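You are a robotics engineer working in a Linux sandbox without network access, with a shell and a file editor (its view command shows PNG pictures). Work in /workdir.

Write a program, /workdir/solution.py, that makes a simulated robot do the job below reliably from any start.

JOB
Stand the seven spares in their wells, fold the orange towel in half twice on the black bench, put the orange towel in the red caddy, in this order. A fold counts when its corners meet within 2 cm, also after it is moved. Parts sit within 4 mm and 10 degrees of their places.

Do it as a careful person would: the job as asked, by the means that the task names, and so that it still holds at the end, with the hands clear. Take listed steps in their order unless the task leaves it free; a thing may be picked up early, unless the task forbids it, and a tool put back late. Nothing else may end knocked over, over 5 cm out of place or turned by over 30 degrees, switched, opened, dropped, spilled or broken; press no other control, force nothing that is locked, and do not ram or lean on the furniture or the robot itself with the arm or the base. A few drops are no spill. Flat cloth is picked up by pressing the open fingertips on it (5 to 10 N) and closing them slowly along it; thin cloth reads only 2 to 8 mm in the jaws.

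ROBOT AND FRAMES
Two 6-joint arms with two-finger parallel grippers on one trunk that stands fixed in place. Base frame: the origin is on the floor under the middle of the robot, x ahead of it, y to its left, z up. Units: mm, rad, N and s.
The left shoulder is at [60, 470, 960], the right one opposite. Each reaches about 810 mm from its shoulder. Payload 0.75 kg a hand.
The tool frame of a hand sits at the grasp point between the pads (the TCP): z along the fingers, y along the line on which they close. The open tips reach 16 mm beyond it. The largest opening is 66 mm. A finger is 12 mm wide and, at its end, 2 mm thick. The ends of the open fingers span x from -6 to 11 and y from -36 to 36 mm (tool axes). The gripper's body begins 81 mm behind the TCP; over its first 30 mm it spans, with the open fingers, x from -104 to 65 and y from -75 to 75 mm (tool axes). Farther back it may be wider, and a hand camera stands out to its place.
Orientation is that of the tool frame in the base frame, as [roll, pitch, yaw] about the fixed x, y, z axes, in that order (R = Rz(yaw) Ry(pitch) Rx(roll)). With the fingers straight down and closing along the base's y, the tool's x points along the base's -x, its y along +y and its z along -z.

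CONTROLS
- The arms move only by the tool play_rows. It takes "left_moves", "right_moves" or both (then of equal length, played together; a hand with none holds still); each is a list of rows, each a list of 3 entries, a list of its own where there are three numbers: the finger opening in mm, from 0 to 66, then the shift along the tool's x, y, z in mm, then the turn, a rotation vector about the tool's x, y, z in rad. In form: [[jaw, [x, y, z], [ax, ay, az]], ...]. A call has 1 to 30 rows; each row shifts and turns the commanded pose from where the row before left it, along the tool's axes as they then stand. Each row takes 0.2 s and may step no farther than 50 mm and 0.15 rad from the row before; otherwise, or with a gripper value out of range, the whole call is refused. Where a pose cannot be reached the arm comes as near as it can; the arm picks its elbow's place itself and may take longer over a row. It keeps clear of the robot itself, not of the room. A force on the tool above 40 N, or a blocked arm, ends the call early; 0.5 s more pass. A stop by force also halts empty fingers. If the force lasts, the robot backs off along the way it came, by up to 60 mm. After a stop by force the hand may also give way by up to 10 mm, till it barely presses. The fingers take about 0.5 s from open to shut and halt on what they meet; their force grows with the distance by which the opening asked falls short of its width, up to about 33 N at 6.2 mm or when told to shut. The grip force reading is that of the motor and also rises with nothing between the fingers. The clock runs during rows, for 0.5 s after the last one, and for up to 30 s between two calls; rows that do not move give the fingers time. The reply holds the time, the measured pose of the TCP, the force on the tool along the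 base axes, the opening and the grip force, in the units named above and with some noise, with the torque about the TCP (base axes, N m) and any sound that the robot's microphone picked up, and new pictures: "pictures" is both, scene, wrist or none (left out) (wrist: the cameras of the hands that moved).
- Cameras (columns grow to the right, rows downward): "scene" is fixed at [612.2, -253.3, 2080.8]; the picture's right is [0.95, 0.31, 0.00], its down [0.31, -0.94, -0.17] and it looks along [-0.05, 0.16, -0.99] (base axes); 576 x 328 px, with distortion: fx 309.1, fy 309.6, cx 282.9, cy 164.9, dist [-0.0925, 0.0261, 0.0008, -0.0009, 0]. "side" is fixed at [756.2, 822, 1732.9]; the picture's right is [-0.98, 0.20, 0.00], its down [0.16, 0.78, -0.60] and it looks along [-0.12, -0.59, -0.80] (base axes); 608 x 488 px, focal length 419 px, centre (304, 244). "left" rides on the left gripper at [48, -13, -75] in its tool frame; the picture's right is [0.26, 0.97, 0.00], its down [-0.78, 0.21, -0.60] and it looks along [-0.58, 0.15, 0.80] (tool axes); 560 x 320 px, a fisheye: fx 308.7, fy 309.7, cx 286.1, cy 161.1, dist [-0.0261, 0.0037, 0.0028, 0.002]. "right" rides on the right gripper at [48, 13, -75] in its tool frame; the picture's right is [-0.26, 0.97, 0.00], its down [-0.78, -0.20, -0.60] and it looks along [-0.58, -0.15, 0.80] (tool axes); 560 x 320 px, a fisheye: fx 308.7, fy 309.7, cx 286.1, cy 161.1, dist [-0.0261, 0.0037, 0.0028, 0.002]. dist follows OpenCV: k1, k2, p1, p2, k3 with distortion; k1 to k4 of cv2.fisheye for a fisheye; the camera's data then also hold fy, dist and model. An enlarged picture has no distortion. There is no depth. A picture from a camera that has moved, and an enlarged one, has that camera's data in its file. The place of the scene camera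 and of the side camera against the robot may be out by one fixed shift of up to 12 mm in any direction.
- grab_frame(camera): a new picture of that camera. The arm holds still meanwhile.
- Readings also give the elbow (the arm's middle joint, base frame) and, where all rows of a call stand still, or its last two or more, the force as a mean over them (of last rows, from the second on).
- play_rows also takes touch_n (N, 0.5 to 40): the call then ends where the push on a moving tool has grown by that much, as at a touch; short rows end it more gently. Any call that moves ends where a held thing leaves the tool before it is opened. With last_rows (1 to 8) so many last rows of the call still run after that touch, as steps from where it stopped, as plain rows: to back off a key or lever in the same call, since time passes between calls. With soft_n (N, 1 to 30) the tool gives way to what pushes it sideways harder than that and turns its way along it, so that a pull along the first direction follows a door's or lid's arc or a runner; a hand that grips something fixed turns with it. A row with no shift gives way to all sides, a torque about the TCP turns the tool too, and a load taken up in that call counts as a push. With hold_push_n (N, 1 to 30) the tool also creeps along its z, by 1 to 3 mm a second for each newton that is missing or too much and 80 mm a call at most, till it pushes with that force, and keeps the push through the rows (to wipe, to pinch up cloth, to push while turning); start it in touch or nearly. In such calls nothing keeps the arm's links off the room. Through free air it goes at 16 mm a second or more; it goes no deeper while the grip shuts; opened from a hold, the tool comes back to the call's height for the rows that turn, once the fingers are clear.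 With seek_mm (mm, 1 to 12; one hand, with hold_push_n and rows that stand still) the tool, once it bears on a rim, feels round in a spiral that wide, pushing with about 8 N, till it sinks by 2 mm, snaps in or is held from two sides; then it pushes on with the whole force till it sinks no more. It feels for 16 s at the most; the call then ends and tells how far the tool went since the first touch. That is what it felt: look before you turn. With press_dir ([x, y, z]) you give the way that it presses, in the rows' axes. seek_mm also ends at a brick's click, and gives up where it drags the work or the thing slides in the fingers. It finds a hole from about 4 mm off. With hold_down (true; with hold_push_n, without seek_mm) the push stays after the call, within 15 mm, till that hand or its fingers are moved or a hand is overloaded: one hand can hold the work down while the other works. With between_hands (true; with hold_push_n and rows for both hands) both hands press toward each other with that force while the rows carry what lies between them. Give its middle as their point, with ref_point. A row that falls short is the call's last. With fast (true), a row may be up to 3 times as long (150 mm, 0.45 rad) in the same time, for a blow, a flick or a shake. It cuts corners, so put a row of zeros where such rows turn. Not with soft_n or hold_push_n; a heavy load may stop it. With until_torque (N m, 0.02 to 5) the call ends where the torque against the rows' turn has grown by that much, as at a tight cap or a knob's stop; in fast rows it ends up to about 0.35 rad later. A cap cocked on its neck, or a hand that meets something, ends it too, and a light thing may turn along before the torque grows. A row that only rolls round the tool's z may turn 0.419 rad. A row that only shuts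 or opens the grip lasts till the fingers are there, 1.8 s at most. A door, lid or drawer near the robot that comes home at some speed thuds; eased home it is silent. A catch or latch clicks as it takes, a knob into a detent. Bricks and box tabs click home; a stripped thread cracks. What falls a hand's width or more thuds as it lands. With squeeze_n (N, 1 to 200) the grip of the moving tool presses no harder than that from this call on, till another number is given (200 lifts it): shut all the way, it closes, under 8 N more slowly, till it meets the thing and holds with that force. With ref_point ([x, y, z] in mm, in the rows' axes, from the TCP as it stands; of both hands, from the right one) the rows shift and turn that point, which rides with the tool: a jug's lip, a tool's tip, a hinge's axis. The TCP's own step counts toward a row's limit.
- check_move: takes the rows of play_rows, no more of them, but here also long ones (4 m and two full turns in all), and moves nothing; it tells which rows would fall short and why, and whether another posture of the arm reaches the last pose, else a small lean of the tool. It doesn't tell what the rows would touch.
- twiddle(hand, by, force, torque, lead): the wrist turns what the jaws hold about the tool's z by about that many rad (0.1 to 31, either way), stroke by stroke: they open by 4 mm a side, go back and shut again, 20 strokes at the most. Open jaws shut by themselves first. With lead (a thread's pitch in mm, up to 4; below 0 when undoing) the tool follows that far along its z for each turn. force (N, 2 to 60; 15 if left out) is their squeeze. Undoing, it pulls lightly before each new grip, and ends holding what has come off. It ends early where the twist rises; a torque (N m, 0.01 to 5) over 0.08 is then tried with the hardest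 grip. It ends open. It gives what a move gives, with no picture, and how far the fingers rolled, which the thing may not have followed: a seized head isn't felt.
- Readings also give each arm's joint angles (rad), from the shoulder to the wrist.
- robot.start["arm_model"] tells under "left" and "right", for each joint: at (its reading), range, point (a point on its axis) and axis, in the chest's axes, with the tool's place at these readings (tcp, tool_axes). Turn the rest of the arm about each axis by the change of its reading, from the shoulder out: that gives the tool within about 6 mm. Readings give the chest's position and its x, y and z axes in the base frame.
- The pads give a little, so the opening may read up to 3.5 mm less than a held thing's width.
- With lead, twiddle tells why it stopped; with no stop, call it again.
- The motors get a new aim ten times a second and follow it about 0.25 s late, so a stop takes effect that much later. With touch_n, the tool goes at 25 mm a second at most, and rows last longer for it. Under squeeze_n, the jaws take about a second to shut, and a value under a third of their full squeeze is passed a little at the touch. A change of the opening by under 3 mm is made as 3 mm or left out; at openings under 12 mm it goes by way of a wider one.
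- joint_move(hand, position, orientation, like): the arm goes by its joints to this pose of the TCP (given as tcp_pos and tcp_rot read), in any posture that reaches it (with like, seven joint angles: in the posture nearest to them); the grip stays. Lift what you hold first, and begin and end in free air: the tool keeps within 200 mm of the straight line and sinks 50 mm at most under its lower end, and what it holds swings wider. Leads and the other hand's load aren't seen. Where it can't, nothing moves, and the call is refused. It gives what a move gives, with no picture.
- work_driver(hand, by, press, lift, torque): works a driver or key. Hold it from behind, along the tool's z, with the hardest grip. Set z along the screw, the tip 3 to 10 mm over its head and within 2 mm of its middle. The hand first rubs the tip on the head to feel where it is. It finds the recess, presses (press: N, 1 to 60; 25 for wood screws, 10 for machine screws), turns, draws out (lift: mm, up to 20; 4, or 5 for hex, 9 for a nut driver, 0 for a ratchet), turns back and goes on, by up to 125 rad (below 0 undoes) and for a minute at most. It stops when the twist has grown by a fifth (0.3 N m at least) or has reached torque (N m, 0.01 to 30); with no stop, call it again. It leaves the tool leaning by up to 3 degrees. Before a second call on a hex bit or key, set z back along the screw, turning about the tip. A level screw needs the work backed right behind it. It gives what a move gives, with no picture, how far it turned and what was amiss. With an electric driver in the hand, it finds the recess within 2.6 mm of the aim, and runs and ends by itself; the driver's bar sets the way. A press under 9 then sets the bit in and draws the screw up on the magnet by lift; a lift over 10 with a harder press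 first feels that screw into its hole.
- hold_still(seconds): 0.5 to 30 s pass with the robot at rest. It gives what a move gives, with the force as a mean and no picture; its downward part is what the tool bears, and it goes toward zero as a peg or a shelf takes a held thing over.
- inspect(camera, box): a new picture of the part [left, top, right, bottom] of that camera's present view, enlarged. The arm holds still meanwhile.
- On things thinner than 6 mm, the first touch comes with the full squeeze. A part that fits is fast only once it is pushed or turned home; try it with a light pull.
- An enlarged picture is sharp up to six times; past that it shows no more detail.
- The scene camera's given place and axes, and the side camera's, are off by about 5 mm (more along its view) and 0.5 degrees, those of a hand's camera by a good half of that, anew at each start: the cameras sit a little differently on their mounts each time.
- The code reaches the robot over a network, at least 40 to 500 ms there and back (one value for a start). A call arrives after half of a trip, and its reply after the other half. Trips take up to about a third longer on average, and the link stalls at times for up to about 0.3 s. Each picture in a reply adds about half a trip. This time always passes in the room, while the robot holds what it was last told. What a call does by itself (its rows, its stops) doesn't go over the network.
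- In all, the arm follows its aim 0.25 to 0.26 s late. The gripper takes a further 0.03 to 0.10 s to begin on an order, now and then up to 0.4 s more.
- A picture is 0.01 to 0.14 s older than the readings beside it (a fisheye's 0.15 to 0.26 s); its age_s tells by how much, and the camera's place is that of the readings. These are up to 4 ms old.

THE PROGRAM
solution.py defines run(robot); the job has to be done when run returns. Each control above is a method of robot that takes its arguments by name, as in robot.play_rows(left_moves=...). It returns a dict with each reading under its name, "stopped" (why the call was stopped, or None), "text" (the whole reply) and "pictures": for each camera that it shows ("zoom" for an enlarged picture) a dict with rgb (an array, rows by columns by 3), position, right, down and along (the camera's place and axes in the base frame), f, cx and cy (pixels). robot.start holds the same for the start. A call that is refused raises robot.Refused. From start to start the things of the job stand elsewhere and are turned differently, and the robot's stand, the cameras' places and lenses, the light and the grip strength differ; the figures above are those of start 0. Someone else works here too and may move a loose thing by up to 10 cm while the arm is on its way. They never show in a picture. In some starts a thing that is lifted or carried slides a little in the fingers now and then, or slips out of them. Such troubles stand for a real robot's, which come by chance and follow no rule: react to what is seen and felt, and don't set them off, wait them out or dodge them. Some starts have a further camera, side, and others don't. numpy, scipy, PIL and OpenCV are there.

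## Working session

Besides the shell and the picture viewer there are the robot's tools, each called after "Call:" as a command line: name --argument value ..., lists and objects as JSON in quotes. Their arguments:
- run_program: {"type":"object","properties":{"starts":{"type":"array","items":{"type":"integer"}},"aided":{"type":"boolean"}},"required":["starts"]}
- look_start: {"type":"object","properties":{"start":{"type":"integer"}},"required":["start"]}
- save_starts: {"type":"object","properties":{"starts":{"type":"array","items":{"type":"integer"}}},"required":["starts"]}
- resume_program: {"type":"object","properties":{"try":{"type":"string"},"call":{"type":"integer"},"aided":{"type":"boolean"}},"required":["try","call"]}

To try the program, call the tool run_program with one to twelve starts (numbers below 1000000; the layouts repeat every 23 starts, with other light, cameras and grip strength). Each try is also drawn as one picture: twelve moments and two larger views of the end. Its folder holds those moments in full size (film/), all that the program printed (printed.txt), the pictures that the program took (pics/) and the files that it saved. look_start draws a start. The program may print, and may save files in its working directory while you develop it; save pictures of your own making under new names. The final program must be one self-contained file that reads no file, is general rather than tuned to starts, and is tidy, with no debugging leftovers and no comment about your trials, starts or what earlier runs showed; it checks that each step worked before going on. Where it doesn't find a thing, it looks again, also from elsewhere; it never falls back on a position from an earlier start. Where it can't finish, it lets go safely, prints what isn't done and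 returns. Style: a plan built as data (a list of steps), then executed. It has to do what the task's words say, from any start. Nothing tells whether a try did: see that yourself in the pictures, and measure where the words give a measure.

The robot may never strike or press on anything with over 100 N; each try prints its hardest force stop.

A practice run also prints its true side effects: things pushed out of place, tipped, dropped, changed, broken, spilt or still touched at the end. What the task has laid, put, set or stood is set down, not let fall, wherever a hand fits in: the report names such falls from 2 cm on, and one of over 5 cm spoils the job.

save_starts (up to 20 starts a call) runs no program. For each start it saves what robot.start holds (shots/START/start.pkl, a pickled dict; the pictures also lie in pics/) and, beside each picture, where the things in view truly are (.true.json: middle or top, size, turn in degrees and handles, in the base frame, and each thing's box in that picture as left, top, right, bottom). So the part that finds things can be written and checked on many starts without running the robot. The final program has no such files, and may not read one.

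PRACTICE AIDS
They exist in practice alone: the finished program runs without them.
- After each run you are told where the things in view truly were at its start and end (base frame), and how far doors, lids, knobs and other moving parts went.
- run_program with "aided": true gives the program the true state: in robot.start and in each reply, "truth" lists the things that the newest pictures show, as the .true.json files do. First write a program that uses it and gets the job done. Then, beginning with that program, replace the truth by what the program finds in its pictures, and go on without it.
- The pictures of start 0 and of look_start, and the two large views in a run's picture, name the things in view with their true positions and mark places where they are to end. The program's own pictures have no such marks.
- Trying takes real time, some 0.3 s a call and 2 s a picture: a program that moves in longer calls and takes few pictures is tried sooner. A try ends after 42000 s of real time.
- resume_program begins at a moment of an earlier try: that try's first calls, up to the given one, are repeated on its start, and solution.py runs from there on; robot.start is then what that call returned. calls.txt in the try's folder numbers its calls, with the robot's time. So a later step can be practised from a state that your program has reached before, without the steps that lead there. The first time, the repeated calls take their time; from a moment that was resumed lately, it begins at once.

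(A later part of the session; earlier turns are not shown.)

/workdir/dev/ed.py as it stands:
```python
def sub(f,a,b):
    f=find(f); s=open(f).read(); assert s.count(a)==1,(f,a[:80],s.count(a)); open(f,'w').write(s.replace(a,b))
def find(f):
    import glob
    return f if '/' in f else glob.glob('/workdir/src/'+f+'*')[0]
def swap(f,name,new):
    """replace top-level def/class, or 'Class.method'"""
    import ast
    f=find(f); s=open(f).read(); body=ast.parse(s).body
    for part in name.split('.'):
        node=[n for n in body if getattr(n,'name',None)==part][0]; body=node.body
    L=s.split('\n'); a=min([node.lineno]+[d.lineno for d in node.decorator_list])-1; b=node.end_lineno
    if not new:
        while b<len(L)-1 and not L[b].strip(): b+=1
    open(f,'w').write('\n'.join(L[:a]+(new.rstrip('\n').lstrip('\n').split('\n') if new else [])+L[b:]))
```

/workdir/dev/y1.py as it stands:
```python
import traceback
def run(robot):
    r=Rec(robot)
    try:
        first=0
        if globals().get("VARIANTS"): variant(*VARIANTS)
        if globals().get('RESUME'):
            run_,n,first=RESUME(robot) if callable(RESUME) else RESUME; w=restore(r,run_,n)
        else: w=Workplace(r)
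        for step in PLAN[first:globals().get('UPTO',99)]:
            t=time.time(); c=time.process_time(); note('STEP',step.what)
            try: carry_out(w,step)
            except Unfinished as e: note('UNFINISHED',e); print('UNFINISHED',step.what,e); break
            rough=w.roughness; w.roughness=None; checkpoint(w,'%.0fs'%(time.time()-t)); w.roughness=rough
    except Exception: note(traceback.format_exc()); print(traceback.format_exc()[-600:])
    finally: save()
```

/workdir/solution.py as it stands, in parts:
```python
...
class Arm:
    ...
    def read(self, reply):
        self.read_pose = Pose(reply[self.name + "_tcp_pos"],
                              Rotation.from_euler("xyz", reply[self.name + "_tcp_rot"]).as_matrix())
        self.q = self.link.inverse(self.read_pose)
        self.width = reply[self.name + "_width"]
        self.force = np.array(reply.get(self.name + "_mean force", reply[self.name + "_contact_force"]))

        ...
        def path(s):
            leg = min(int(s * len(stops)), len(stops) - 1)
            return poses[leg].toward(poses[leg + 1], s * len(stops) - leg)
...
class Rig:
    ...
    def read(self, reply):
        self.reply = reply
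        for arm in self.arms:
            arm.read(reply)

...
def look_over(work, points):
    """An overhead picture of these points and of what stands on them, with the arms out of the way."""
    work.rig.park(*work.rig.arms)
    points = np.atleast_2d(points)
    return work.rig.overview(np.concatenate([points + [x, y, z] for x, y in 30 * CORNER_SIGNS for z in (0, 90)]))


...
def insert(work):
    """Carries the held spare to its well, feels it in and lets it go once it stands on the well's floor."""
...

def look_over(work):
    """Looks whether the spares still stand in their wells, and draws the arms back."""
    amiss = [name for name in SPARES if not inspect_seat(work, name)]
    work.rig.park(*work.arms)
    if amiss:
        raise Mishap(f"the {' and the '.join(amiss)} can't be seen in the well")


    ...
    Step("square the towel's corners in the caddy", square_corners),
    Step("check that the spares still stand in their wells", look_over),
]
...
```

Call:
run_program --starts '[5,47,127,131,138,140,141,146,147,149]' --aided true

```text
start 5: the program ran to its end; ended at 92 s after 38 calls; force stops 0; side effects: none; picture: runs/063_start5/film.png
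truly, at the start (base frame, mm): grease pot middle [325.0, 302.0, 762.0], turned -62.0 degrees; small descaler bottle middle [519.0, 427.0, 780.0], turned -102.0 degrees; yellow thermostat carton middle [279.0, 387.0, 773.0], turned 71.0 degrees; drain valve middle [569.0, 349.0, 766.0], turned -110.0 degrees; anode rod middle [440.0, 438.0, 786.0], turned -76.0 degrees; sealant stick middle [526.0, 491.0, 774.0], turned 84.0 degrees; blue lamp carton middle [648.0, 123.0, 765.0], turned -68.0 degrees; orange towel middle [436.0, 16.0, 742.0], its own corners [[312.0, -186.0, 741.0], [564.0, -180.0, 743.0], [554.0, 217.0, 741.0], [310.0, 213.0, 741.0]], 97% lying open; black bench top [534.0, -29.0, 738.0], turned -94.0 degrees; red caddy top [372.0, -415.0, 742.0], turned -94.0 degrees; red caddy middle [375.0, -379.0, 753.0], turned -94.0 degrees
truly, at the end (base frame, mm): grease pot middle [325.0, 302.0, 762.0], turned -62.0 degrees; small descaler bottle middle [519.0, 427.0, 780.0], turned -102.0 degrees; yellow thermostat carton middle [279.0, 387.0, 773.0], turned 71.0 degrees; drain valve middle [569.0, 349.0, 766.0], turned -110.0 degrees; anode rod middle [440.0, 438.0, 786.0], turned -76.0 degrees; sealant stick middle [526.0, 491.0, 774.0], turned 84.0 degrees; blue lamp carton middle [648.0, 123.0, 765.0], turned -68.0 degrees; orange towel middle [436.0, 16.0, 742.0], its own corners [[312.0, -186.0, 741.0], [564.0, -180.0, 743.0], [554.0, 217.0, 741.0], [310.0, 213.0, 741.0]], 97% lying open; black bench top [534.0, -29.0, 738.0], turned -94.0 degrees; red caddy top [372.0, -415.0, 742.0], turned -94.0 degrees; red caddy middle [375.0, -379.0, 753.0], turned -94.0 degrees
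 last):
  File "solution.py", line 2680, in run
    try: carry_out(w,step)
         ~~~~~~~~~^^^^^^^^
  File "solution.py", line 2536, in carry_out
    return step.action(work, *step.arguments)
           ~~~~~~~~~~~^^^^^^^^^^^^^^^^^^^^^^^
  File "solution.py", line 2123, in seat_spare
    take_stock(work)
    ~~~~~~~~~~^^^^^^
  File "solution.py", line 1691, in take_stock
    view, places = look_over(work, places_in_reach(work, 40.0)), places_in_reach(work, 4.0)
                   ~~~~~~~~~^^^^^^^^^^^^^^^^^^^^^^^^^^^^^^^^^^^
TypeError: look_over() takes 1 positional argument but 2 were given

start 47: the program ran to its end; ended at 85 s after 37 calls; force stops 0; side effects: none; picture: runs/063_start47/film.png
truly, at the start (base frame, mm): grease pot middle [609.0, 338.0, 765.0], turned 177.0 degrees; small descaler bottle middle [305.0, 315.0, 783.0], turned -118.0 degrees; yellow thermostat carton middle [424.0, 338.0, 776.0], turned -13.0 degrees; drain valve middle [415.0, 518.0, 769.0], turned 112.0 degrees; anode rod middle [431.0, 416.0, 790.0], turned -47.0 degrees; sealant stick middle [582.0, 497.0, 777.0], turned -133.0 degrees; blue lamp carton middle [466.0, 516.0, 769.0], turned 95.0 degrees; orange towel middle [422.0, 80.0, 746.0], its own corners [[326.0, -136.0, 744.0], [576.0, -97.0, 746.0], [514.0, 296.0, 744.0], [272.0, 259.0, 744.0]], 97% lying open; black bench top [631.0, 43.0, 741.0], turned -85.0 degrees; red caddy top [531.0, -363.0, 745.0], turned -85.0 degrees; red caddy middle [528.0, -327.0, 756.0], turned -85.0 degrees
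truly, at the end (base frame, mm): grease pot middle [609.0, 338.0, 765.0], turned 177.0 degrees; small descaler bottle middle [305.0, 315.0, 783.0], turned -118.0 degrees; yellow thermostat carton middle [424.0, 338.0, 776.0], turned -13.0 degrees; drain valve middle [415.0, 518.0, 769.0], turned 112.0 degrees; anode rod middle [431.0, 416.0, 790.0], turned -47.0 degrees; sealant stick middle [582.0, 497.0, 777.0], turned -133.0 degrees; blue lamp carton middle [466.0, 516.0, 769.0], turned 95.0 degrees; orange towel middle [422.0, 80.0, 746.0], its own corners [[326.0, -136.0, 744.0], [576.0, -97.0, 746.0], [514.0, 296.0, 744.0], [272.0, 259.0, 744.0]], 97% lying open; black bench top [631.0, 43.0, 741.0], turned -85.0 degrees; red caddy top [531.0, -363.0, 745.0], turned -85.0 degrees
 last):
  File "solution.py", line 2680, in run
    try: carry_out(w,step)
         ~~~~~~~~~^^^^^^^^
  File "solution.py", line 2536, in carry_out
    return step.action(work, *step.arguments)
           ~~~~~~~~~~~^^^^^^^^^^^^^^^^^^^^^^^
  File "solution.py", line 2123, in seat_spare
    take_stock(work)
    ~~~~~~~~~~^^^^^^
  File "solution.py", line 1691, in take_stock
    view, places = look_over(work, places_in_reach(work, 40.0)), places_in_reach(work, 4.0)
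                   ~~~~~~~~~^^^^^^^^^^^^^^^^^^^^^^^^^^^^^^^^^^^
TypeError: look_over() takes 1 positional argument but 2 were given

start 127: the program ran to its end; ended at 77 s after 38 calls; force stops 0; side effects: none; picture: runs/063_start127/film.png
truly, at the start (base frame, mm): grease pot middle [695.0, 418.0, 761.0], turned -14.0 degrees; small descaler bottle middle [304.0, 258.0, 779.0], turned -155.0 degrees; yellow thermostat carton middle [543.0, 450.0, 772.0], turned -68.0 degrees; drain valve middle [341.0, 362.0, 765.0], turned 165.0 degrees; anode rod middle [501.0, 248.0, 785.0], turned -63.0 degrees; sealant stick middle [453.0, 283.0, 773.0], turned -33.0 degrees; blue lamp carton middle [443.0, 368.0, 764.0], turned -78.0 degrees; orange towel middle [395.0, -3.0, 741.0], its own corners [[258.0, -196.0, 740.0], [511.0, -207.0, 742.0], [526.0, 191.0, 740.0], [282.0, 201.0, 740.0]], 97% lying open; black bench top [569.0, -67.0, 737.0], turned -96.0 degrees; red caddy top [391.0, -446.0, 741.0], turned -96.0 degrees; red caddy middle [395.0, -410.0, 752.0], turned -96.0 degrees
truly, at the end (base frame, mm): grease pot middle [695.0, 418.0, 761.0], turned -14.0 degrees; small descaler bottle middle [304.0, 258.0, 779.0], turned -155.0 degrees; yellow thermostat carton middle [543.0, 450.0, 772.0], turned -68.0 degrees; drain valve middle [341.0, 362.0, 765.0], turned 165.0 degrees; anode rod middle [501.0, 248.0, 785.0], turned -63.0 degrees; sealant stick middle [453.0, 283.0, 773.0], turned -33.0 degrees; blue lamp carton middle [443.0, 368.0, 764.0], turned -78.0 degrees; orange towel middle [395.0, -3.0, 741.0], its own corners [[258.0, -196.0, 740.0], [511.0, -207.0, 742.0], [526.0, 191.0, 740.0], [282.0, 201.0, 740.0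]], 97% lying open; black bench top [569.0, -67.0, 737.0], turned -96.0 degrees; red caddy top [391.0, -446.0, 741.0], turned -96.0 degrees; red caddy middle [395.0, -410.0, 752.0], turned -96.0 degrees
 last):
  File "solution.py", line 2680, in run
    try: carry_out(w,step)
         ~~~~~~~~~^^^^^^^^
  File "solution.py", line 2536, in carry_out
    return step.action(work, *step.arguments)
           ~~~~~~~~~~~^^^^^^^^^^^^^^^^^^^^^^^
  File "solution.py", line 2123, in seat_spare
    take_stock(work)
    ~~~~~~~~~~^^^^^^
  File "solution.py", line 1691, in take_stock
    view, places = look_over(work, places_in_reach(work, 40.0)), places_in_reach(work, 4.0)
                   ~~~~~~~~~^^^^^^^^^^^^^^^^^^^^^^^^^^^^^^^^^^^
TypeError: look_over() takes 1 positional argument but 2 were given

start 131: the program ran to its end; ended at 84 s after 38 calls; force stops 0; side effects: none; picture: runs/063_start131/film.png
truly, at the start (base frame, mm): grease pot middle [525.0, 412.0, 763.0], turned 21.0 degrees; small descaler bottle middle [476.0, 337.0, 781.0], turned 155.0 degrees; yellow thermostat carton middle [586.0, 277.0, 774.0], turned 13.0 degrees; drain valve middle [336.0, 286.0, 767.0], turned -19.0 degrees; anode rod middle [385.0, 355.0, 788.0], turned -59.0 degrees; sealant stick middle [492.0, 263.0, 775.0], turned -97.0 degrees; blue lamp carton middle [386.0, 251.0, 767.0], turned -53.0 degrees; orange towel middle [482.0, -49.0, 744.0], its own corners [[363.0, -254.0, 742.0], [616.0, -241.0, 745.0], [596.0, 156.0, 742.0], [352.0, 145.0, 742.0]], 97% lying open; black bench top [612.0, -85.0, 739.0], turned -94.0 degrees; red caddy top [450.0, -470.0, 743.0], turned -94.0 degrees
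truly, at the end (base frame, mm): grease pot middle [525.0, 412.0, 763.0], turned 21.0 degrees; small descaler bottle middle [476.0, 337.0, 781.0], turned 155.0 degrees; yellow thermostat carton middle [586.0, 277.0, 774.0], turned 13.0 degrees; drain valve middle [336.0, 286.0, 767.0], turned -19.0 degrees; anode rod middle [385.0, 355.0, 788.0], turned -59.0 degrees; sealant stick middle [492.0, 263.0, 775.0], turned -97.0 degrees; blue lamp carton middle [386.0, 251.0, 767.0], turned -53.0 degrees; orange towel middle [482.0, -49.0, 744.0], its own corners [[363.0, -254.0, 742.0], [616.0, -241.0, 745.0], [596.0, 156.0, 742.0], [352.0, 145.0, 742.0]], 97% lying open; black bench top [612.0, -85.0, 739.0], turned -94.0 degrees; red caddy top [450.0, -470.0, 743.0], turned -94.0 degrees
 last):
  File "solution.py", line 2680, in run
    try: carry_out(w,step)
         ~~~~~~~~~^^^^^^^^
  File "solution.py", line 2536, in carry_out
    return step.action(work, *step.arguments)
           ~~~~~~~~~~~^^^^^^^^^^^^^^^^^^^^^^^
  File "solution.py", line 2123, in seat_spare
    take_stock(work)
    ~~~~~~~~~~^^^^^^
  File "solution.py", line 1691, in take_stock
    view, places = look_over(work, places_in_reach(work, 40.0)), places_in_reach(work, 4.0)
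                   ~~~~~~~~~^^^^^^^^^^^^^^^^^^^^^^^^^^^^^^^^^^^
TypeError: look_over() takes 1 positional argument but 2 were given

start 138: the program ran to its end; ended at 80 s after 37 calls; force stops 0; side effects: none; picture: runs/063_start138/film.png
truly, at the start (base frame, mm): grease pot middle [616.0, 390.0, 757.0], turned 169.0 degrees; small descaler bottle middle [665.0, 169.0, 775.0], turned -12.0 degrees; yellow thermostat carton middle [484.0, 342.0, 768.0], turned 51.0 degrees; drain valve middle [375.0, 391.0, 761.0], turned 23.0 degrees; anode rod middle [540.0, 325.0, 782.0], turned -77.0 degrees; sealant stick middle [389.0, 493.0, 769.0], turned 89.0 degrees; blue lamp carton middle [492.0, 274.0, 761.0], turned 52.0 degrees; orange towel middle [505.0, 7.0, 738.0], its own corners [[385.0, -198.0, 736.0], [638.0, -187.0, 738.0], [619.0, 211.0, 736.0], [375.0, 200.0, 736.0]], 97% lying open; black bench top [664.0, -25.0, 733.0], turned -92.0 degrees; red caddy top [513.0, -415.0, 737.0], turned -92.0 degrees; red caddy middle [515.0, -379.0, 748.0], turned -92.0 degrees
truly, at the end (base frame, mm): grease pot middle [616.0, 390.0, 757.0], turned 169.0 degrees; small descaler bottle middle [665.0, 169.0, 775.0], turned -12.0 degrees; yellow thermostat carton middle [484.0, 342.0, 768.0], turned 51.0 degrees; drain valve middle [375.0, 391.0, 761.0], turned 23.0 degrees; anode rod middle [540.0, 325.0, 782.0], turned -77.0 degrees; sealant stick middle [389.0, 493.0, 769.0], turned 89.0 degrees; blue lamp carton middle [492.0, 274.0, 761.0], turned 52.0 degrees; orange towel middle [505.0, 7.0, 738.0], its own corners [[385.0, -198.0, 736.0], [638.0, -187.0, 738.0], [619.0, 211.0, 736.0], [375.0, 200.0, 736.0]], 97% lying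 open; black bench top [664.0, -25.0, 733.0], turned -92.0 degrees; red caddy top [513.0, -415.0, 737.0], turned -92.0 degrees
 last):
  File "solution.py", line 2680, in run
    try: carry_out(w,step)
         ~~~~~~~~~^^^^^^^^
  File "solution.py", line 2536, in carry_out
    return step.action(work, *step.arguments)
           ~~~~~~~~~~~^^^^^^^^^^^^^^^^^^^^^^^
  File "solution.py", line 2123, in seat_spare
    take_stock(work)
    ~~~~~~~~~~^^^^^^
  File "solution.py", line 1691, in take_stock
    view, places = look_over(work, places_in_reach(work, 40.0)), places_in_reach(work, 4.0)
                   ~~~~~~~~~^^^^^^^^^^^^^^^^^^^^^^^^^^^^^^^^^^^
TypeError: look_over() takes 1 positional argument but 2 were given

start 140: the program ran to its end; ended at 91 s after 38 calls; force stops 0; side effects: none; picture: runs/063_start140/film.png
truly, at the start (base frame, mm): grease pot middle [649.0, 457.0, 772.0], turned 80.0 degrees; small descaler bottle middle [382.0, 475.0, 790.0], turned -34.0 degrees; yellow thermostat carton middle [567.0, 262.0, 783.0], turned 150.0 degrees; drain valve middle [553.0, 511.0, 776.0], turned 113.0 degrees; anode rod middle [487.0, 321.0, 796.0], turned -52.0 degrees; sealant stick middle [404.0, 341.0, 784.0], turned 81.0 degrees; blue lamp carton middle [269.0, 275.0, 775.0], turned -91.0 degrees; orange towel middle [452.0, 12.0, 752.0], its own corners [[325.0, -189.0, 751.0], [578.0, -186.0, 753.0], [573.0, 212.0, 751.0], [329.0, 210.0, 751.0]], 98% lying open; black bench top [579.0, -23.0, 748.0], turned -91.0 degrees; red caddy top [434.0, -415.0, 752.0], turned -91.0 degrees; red caddy middle [435.0, -379.0, 763.0], turned -91.0 degrees
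truly, at the end (base frame, mm): grease pot middle [649.0, 457.0, 772.0], turned 80.0 degrees; small descaler bottle middle [382.0, 475.0, 790.0], turned -34.0 degrees; yellow thermostat carton middle [567.0, 262.0, 783.0], turned 150.0 degrees; drain valve middle [553.0, 511.0, 776.0], turned 113.0 degrees; anode rod middle [487.0, 321.0, 796.0], turned -52.0 degrees; sealant stick middle [404.0, 341.0, 784.0], turned 81.0 degrees; blue lamp carton middle [269.0, 275.0, 775.0], turned -91.0 degrees; orange towel middle [452.0, 12.0, 752.0], its own corners [[325.0, -189.0, 751.0], [578.0, -186.0, 753.0], [573.0, 212.0, 751.0], [329.0, 210.0, 751.0]], 98% lying open; black bench top [579.0, -23.0, 748.0], turned -91.0 degrees; red caddy top [434.0, -415.0, 752.0], turned -91.0 degrees; red caddy middle [435.0, -379.0, 763.0], turned -91.0 degrees
 last):
  File "solution.py", line 2680, in run
    try: carry_out(w,step)
         ~~~~~~~~~^^^^^^^^
  File "solution.py", line 2536, in carry_out
    return step.action(work, *step.arguments)
           ~~~~~~~~~~~^^^^^^^^^^^^^^^^^^^^^^^
  File "solution.py", line 2123, in seat_spare
    take_stock(work)
    ~~~~~~~~~~^^^^^^
  File "solution.py", line 1691, in take_stock
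    view, places = look_over(work, places_in_reach(work, 40.0)), places_in_reach(work, 4.0)
                   ~~~~~~~~~^^^^^^^^^^^^^^^^^^^^^^^^^^^^^^^^^^^
TypeError: look_over() takes 1 positional argument but 2 were given

start 141: the program ran to its end; ended at 82 s after 38 calls; force stops 0; side effects: none; picture: runs/063_start141/film.png
truly, at the start (base frame, mm): grease pot middle [379.0, 482.0, 760.0], turned -90.0 degrees; small descaler bottle middle [553.0, 282.0, 778.0], turned -37.0 degrees; yellow thermostat carton middle [680.0, 249.0, 771.0], turned -58.0 degrees; drain valve middle [676.0, 334.0, 764.0], turned 17.0 degrees; anode rod middle [475.0, 347.0, 784.0], turned -121.0 degrees; sealant stick middle [421.0, 428.0, 772.0], turned -96.0 degrees; blue lamp carton middle [394.0, 297.0, 763.0], turned 23.0 degrees; orange towel middle [459.0, 49.0, 741.0], its own corners [[358.0, -165.0, 739.0], [608.0, -132.0, 741.0], [555.0, 262.0, 739.0], [313.0, 231.0, 739.0]], 97% lying open; black bench top [593.0, -2.0, 736.0], turned -92.0 degrees; red caddy top [445.0, -393.0, 740.0], turned -92.0 degrees; red caddy middle [446.0, -357.0, 751.0], turned -92.0 degrees
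truly, at the end (base frame, mm): grease pot middle [379.0, 482.0, 760.0], turned -90.0 degrees; small descaler bottle middle [553.0, 282.0, 778.0], turned -37.0 degrees; yellow thermostat carton middle [680.0, 249.0, 771.0], turned -58.0 degrees; drain valve middle [676.0, 334.0, 764.0], turned 17.0 degrees; anode rod middle [475.0, 347.0, 784.0], turned -121.0 degrees; sealant stick middle [421.0, 428.0, 772.0], turned -96.0 degrees; blue lamp carton middle [394.0, 297.0, 763.0], turned 23.0 degrees; orange towel middle [459.0, 49.0, 741.0], its own corners [[358.0, -165.0, 739.0], [608.0, -132.0, 741.0], [555.0, 262.0, 739.0], [313.0, 231.0, 739.0]], 97% lying open; black bench top [593.0, -2.0, 736.0], turned -92.0 degrees; red caddy top [445.0, -393.0, 740.0], turned -92.0 degrees
 last):
  File "solution.py", line 2680, in run
    try: carry_out(w,step)
         ~~~~~~~~~^^^^^^^^
  File "solution.py", line 2536, in carry_out
    return step.action(work, *step.arguments)
           ~~~~~~~~~~~^^^^^^^^^^^^^^^^^^^^^^^
  File "solution.py", line 2123, in seat_spare
    take_stock(work)
    ~~~~~~~~~~^^^^^^
  File "solution.py", line 1691, in take_stock
    view, places = look_over(work, places_in_reach(work, 40.0)), places_in_reach(work, 4.0)
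                   ~~~~~~~~~^^^^^^^^^^^^^^^^^^^^^^^^^^^^^^^^^^^
TypeError: look_over() takes 1 positional argument but 2 were given

start 146: the program ran to its end; ended at 79 s after 37 calls; force stops 0; side effects: none; picture: runs/063_start146/film.png
truly, at the start (base frame, mm): grease pot middle [456.0, 415.0, 767.0], turned 16.0 degrees; small descaler bottle middle [613.0, 549.0, 785.0], turned -63.0 degrees; yellow thermostat carton middle [549.0, 533.0, 778.0], turned -169.0 degrees; drain valve middle [350.0, 371.0, 771.0], turned -157.0 degrees; anode rod middle [294.0, 417.0, 791.0], turned -49.0 degrees; sealant stick middle [642.0, 442.0, 779.0], turned -66.0 degrees; blue lamp carton middle [357.0, 454.0, 770.0], turned -64.0 degrees; orange towel middle [477.0, 72.0, 747.0], its own corners [[362.0, -135.0, 746.0], [614.0, -118.0, 748.0], [587.0, 279.0, 746.0], [343.0, 263.0, 746.0]], 97% lying open; black bench top [620.0, 61.0, 743.0], turned -84.0 degrees; red caddy top [527.0, -347.0, 747.0], turned -84.0 degrees; red caddy middle [523.0, -311.0, 758.0], turned -84.0 degrees
truly, at the end (base frame, mm): grease pot middle [456.0, 415.0, 767.0], turned 16.0 degrees; small descaler bottle middle [613.0, 549.0, 785.0], turned -63.0 degrees; yellow thermostat carton middle [549.0, 533.0, 778.0], turned -169.0 degrees; drain valve middle [350.0, 371.0, 771.0], turned -157.0 degrees; anode rod middle [294.0, 417.0, 791.0], turned -49.0 degrees; sealant stick middle [642.0, 442.0, 779.0], turned -66.0 degrees; blue lamp carton middle [357.0, 454.0, 770.0], turned -64.0 degrees; orange towel middle [477.0, 72.0, 747.0], its own corners [[362.0, -135.0, 746.0], [614.0, -118.0, 748.0], [587.0, 279.0, 746.0], [343.0, 263.0, 746.0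]], 97% lying open; black bench top [620.0, 61.0, 743.0], turned -84.0 degrees; red caddy top [527.0, -347.0, 747.0], turned -84.0 degrees
 last):
  File "solution.py", line 2680, in run
    try: carry_out(w,step)
         ~~~~~~~~~^^^^^^^^
  File "solution.py", line 2536, in carry_out
    return step.action(work, *step.arguments)
           ~~~~~~~~~~~^^^^^^^^^^^^^^^^^^^^^^^
  File "solution.py", line 2123, in seat_spare
    take_stock(work)
    ~~~~~~~~~~^^^^^^
  File "solution.py", line 1691, in take_stock
    view, places = look_over(work, places_in_reach(work, 40.0)), places_in_reach(work, 4.0)
                   ~~~~~~~~~^^^^^^^^^^^^^^^^^^^^^^^^^^^^^^^^^^^
TypeError: look_over() takes 1 positional argument but 2 were given

start 147: the program ran to its end; ended at 81 s after 37 calls; force stops 0; side effects: none; picture: runs/063_start147/film.png
truly, at the start (base frame, mm): grease pot middle [574.0, 405.0, 764.0], turned 139.0 degrees; small descaler bottle middle [339.0, 331.0, 782.0], turned -164.0 degrees; yellow thermostat carton middle [498.0, 363.0, 775.0], turned 14.0 degrees; drain valve middle [471.0, 285.0, 769.0], turned 32.0 degrees; anode rod middle [372.0, 419.0, 789.0], turned -96.0 degrees; sealant stick middle [398.0, 491.0, 776.0], turned -119.0 degrees; blue lamp carton middle [565.0, 492.0, 768.0], turned 84.0 degrees; orange towel middle [492.0, 20.0, 745.0], its own corners [[380.0, -189.0, 743.0], [631.0, -168.0, 746.0], [598.0, 228.0, 743.0], [355.0, 209.0, 743.0]], 98% lying open; black bench top [613.0, -6.0, 740.0], turned -88.0 degrees; red caddy top [491.0, -406.0, 744.0], turned -88.0 degrees; red caddy middle [490.0, -370.0, 755.0], turned -88.0 degrees
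truly, at the end (base frame, mm): grease pot middle [574.0, 405.0, 764.0], turned 139.0 degrees; small descaler bottle middle [339.0, 331.0, 782.0], turned -164.0 degrees; yellow thermostat carton middle [498.0, 363.0, 775.0], turned 14.0 degrees; drain valve middle [471.0, 285.0, 769.0], turned 32.0 degrees; anode rod middle [372.0, 419.0, 789.0], turned -96.0 degrees; sealant stick middle [398.0, 491.0, 776.0], turned -119.0 degrees; blue lamp carton middle [565.0, 492.0, 768.0], turned 84.0 degrees; orange towel middle [492.0, 20.0, 745.0], its own corners [[380.0, -189.0, 743.0], [631.0, -168.0, 746.0], [598.0, 228.0, 743.0], [355.0, 209.0, 743.0]], 98% lying open; black bench top [613.0, -6.0, 740.0], turned -88.0 degrees; red caddy top [491.0, -406.0, 744.0], turned -88.0 degrees
 last):
  File "solution.py", line 2680, in run
    try: carry_out(w,step)
         ~~~~~~~~~^^^^^^^^
  File "solution.py", line 2536, in carry_out
    return step.action(work, *step.arguments)
           ~~~~~~~~~~~^^^^^^^^^^^^^^^^^^^^^^^
  File "solution.py", line 2123, in seat_spare
    take_stock(work)
    ~~~~~~~~~~^^^^^^
  File "solution.py", line 1691, in take_stock
    view, places = look_over(work, places_in_reach(work, 40.0)), places_in_reach(work, 4.0)
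                   ~~~~~~~~~^^^^^^^^^^^^^^^^^^^^^^^^^^^^^^^^^^^
TypeError: look_over() takes 1 positional argument but 2 were given

start 149: the program ran to its end; ended at 82 s after 38 calls; force stops 0; side effects: none; picture: runs/063_start149/film.png
truly, at the start (base frame, mm): grease pot middle [566.0, 523.0, 769.0], turned 147.0 degrees; small descaler bottle middle [474.0, 415.0, 787.0], turned -117.0 degrees; yellow thermostat carton middle [655.0, 282.0, 780.0], turned -20.0 degrees; drain valve middle [536.0, 438.0, 773.0], turned -95.0 degrees; anode rod middle [433.0, 334.0, 793.0], turned -82.0 degrees; sealant stick middle [549.0, 342.0, 781.0], turned 52.0 degrees; blue lamp carton middle [484.0, 287.0, 772.0], turned 25.0 degrees; orange towel middle [526.0, 26.0, 749.0], its own corners [[421.0, -187.0, 748.0], [672.0, -158.0, 750.0], [625.0, 237.0, 748.0], [383.0, 210.0, 748.0]], 97% lying open; black bench top [651.0, 5.0, 745.0], turned -88.0 degrees; red caddy top [527.0, -395.0, 749.0], turned -88.0 degrees; red caddy middle [526.0, -359.0, 760.0], turned -88.0 degrees
truly, at the end (base frame, mm): grease pot middle [566.0, 523.0, 769.0], turned 147.0 degrees; small descaler bottle middle [474.0, 415.0, 787.0], turned -117.0 degrees; yellow thermostat carton middle [655.0, 282.0, 780.0], turned -20.0 degrees; drain valve middle [536.0, 438.0, 773.0], turned -95.0 degrees; anode rod middle [433.0, 334.0, 793.0], turned -82.0 degrees; sealant stick middle [549.0, 342.0, 781.0], turned 52.0 degrees; blue lamp carton middle [484.0, 287.0, 772.0], turned 25.0 degrees; orange towel middle [526.0, 26.0, 749.0], its own corners [[421.0, -187.0, 748.0], [672.0, -158.0, 750.0], [625.0, 237.0, 748.0], [383.0, 210.0, 748.0]], 97%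 lying open; black bench top [651.0, 5.0, 745.0], turned -88.0 degrees; red caddy top [527.0, -395.0, 749.0], turned -88.0 degrees
 last):
  File "solution.py", line 2680, in run
    try: carry_out(w,step)
         ~~~~~~~~~^^^^^^^^
  File "solution.py", line 2536, in carry_out
    return step.action(work, *step.arguments)
           ~~~~~~~~~~~^^^^^^^^^^^^^^^^^^^^^^^
  File "solution.py", line 2123, in seat_spare
    take_stock(work)
    ~~~~~~~~~~^^^^^^
  File "solution.py", line 1691, in take_stock
    view, places = look_over(work, places_in_reach(work, 40.0)), places_in_reach(work, 4.0)
                   ~~~~~~~~~^^^^^^^^^^^^^^^^^^^^^^^^^^^^^^^^^^^
TypeError: look_over() takes 1 positional argument but 2 were given
```

```bash
cd /workdir && cat > dev/lint.py <<'E'
import ast,sys,builtins,collections,symtable
src=open(sys.argv[1]).read(); T=ast.parse(src); full=len(sys.argv)>2; bad=0
top=collections.Counter(); fn={}
for n in T.body:
    if isinstance(n,(ast.FunctionDef,ast.ClassDef)):
        top[n.name]+=1
        if isinstance(n,ast.FunctionDef): fn[n.name]=n
    elif isinstance(n,ast.Assign):
        for t in n.targets:
            for x in ast.walk(t):
                if isinstance(x,ast.Name): top[x.id]+=1
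    elif isinstance(n,(ast.Import,ast.ImportFrom)):
        for a in n.names: top[a.asname or a.name]+=1
def err(*a):
    global bad; bad=1; print('LINT',*a)
for k,v in top.items():
    if v>1: err('twice',k)
dev={'note','tag','show','peek'}
def walk(t):
    for s in t.get_symbols():
        if s.is_global() and s.is_referenced() and s.get_name() not in top and not hasattr(builtins,s.get_name()) and s.get_name() not in dev and t.get_name()!='top': err('undefined',s.get_name(),'in',t.get_name())
    for c in t.get_children(): walk(c)
walk(symtable.symtable(src,'x','exec'))
for f in ast.walk(T):
    if isinstance(f,ast.Call) and isinstance(f.func,ast.Name) and f.func.id in fn and not any(isinstance(a,ast.Starred) for a in f.args):
        a=fn[f.func.id].args; n=len(f.args)+len(f.keywords)
        if n<len(a.args)-len(a.defaults) or (n>len(a.args) and not a.vararg and not a.kwarg): err('args',f.func.id,f.lineno)
if full:
    loads=collections.Counter(x.id for x in ast.walk(T) if isinstance(x,ast.Name) and isinstance(x.ctx,ast.Load))
    attrs=collections.Counter(x.attr for x in ast.walk(T) if isinstance(x,ast.Attribute) and isinstance(x.ctx,ast.Load))
    for k in top:
        if not loads[k] and k!='run': print('unused',k)
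    for f in ast.walk(T):
        if isinstance(f,ast.ClassDef):
            for m in f.body:
                if isinstance(m,ast.FunctionDef) and not attrs[m.name] and not m.name.startswith('__'): print('unused method',f.name,m.name)
        if isinstance(f,ast.Attribute) and isinstance(f.ctx,ast.Store) and not attrs[f.attr]: print('unused attr',f.attr,f.lineno)
        if isinstance(f,ast.FunctionDef):
            l={x.id for x in ast.walk(f) if isinstance(x,ast.Name) and isinstance(x.ctx,ast.Load)}
            for x in {x.id for x in ast.walk(f) if isinstance(x,ast.Name) and isinstance(x.ctx,ast.Store)}|{a.arg for a in f.args.args}:
                if x not in l and x not in('_','self','cls'): print('unused local',f.name,x)
    print('long lines',[i+1 for i,l in enumerate(src.split('\n')) if len(l)>130])
sys.exit(bad)
E
cat > mk.sh <<'E'
#!/bin/bash
cd /workdir; cat src/*.py > /tmp/all.py; python3 dev/lint.py /tmp/all.py || { echo "def run(robot): pass" > solution.py; exit 1; }
cat src/*.py dev/x_base.py dev/$1 > solution.py; echo "$2" >> solution.py; python3 -m py_compile solution.py
E
cat src/*.py > /tmp/all.py; python3 dev/lint.py /tmp/all.py
python3 - <<'E'
import sys; sys.path.insert(0,'dev')
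from ed import *
sub('86','def look_over(work):','def check_spares_stayed(work):')
sub('95',', look_over)',', check_spares_stayed)')
sub('/workdir/dev/y1.py','print(traceback.format_exc()[-600:])','print(traceback.format_exc()[-90:])')
E
./mk.sh y1.py "TRIES=6" && python3 dev/lint.py /tmp/all.py full; rm -rf runs/063_*/pics
```

```text
LINT twice look_over
LINT args look_over 1683
LINT args look_over 1691
unused least_squares
unused linear_sum_assignment
unused local grasps work
unused local handy_turns shape
unused local flanks eye
unused attr joints 947
long lines [1928, 2195, 2278, 2399, 2454]
```

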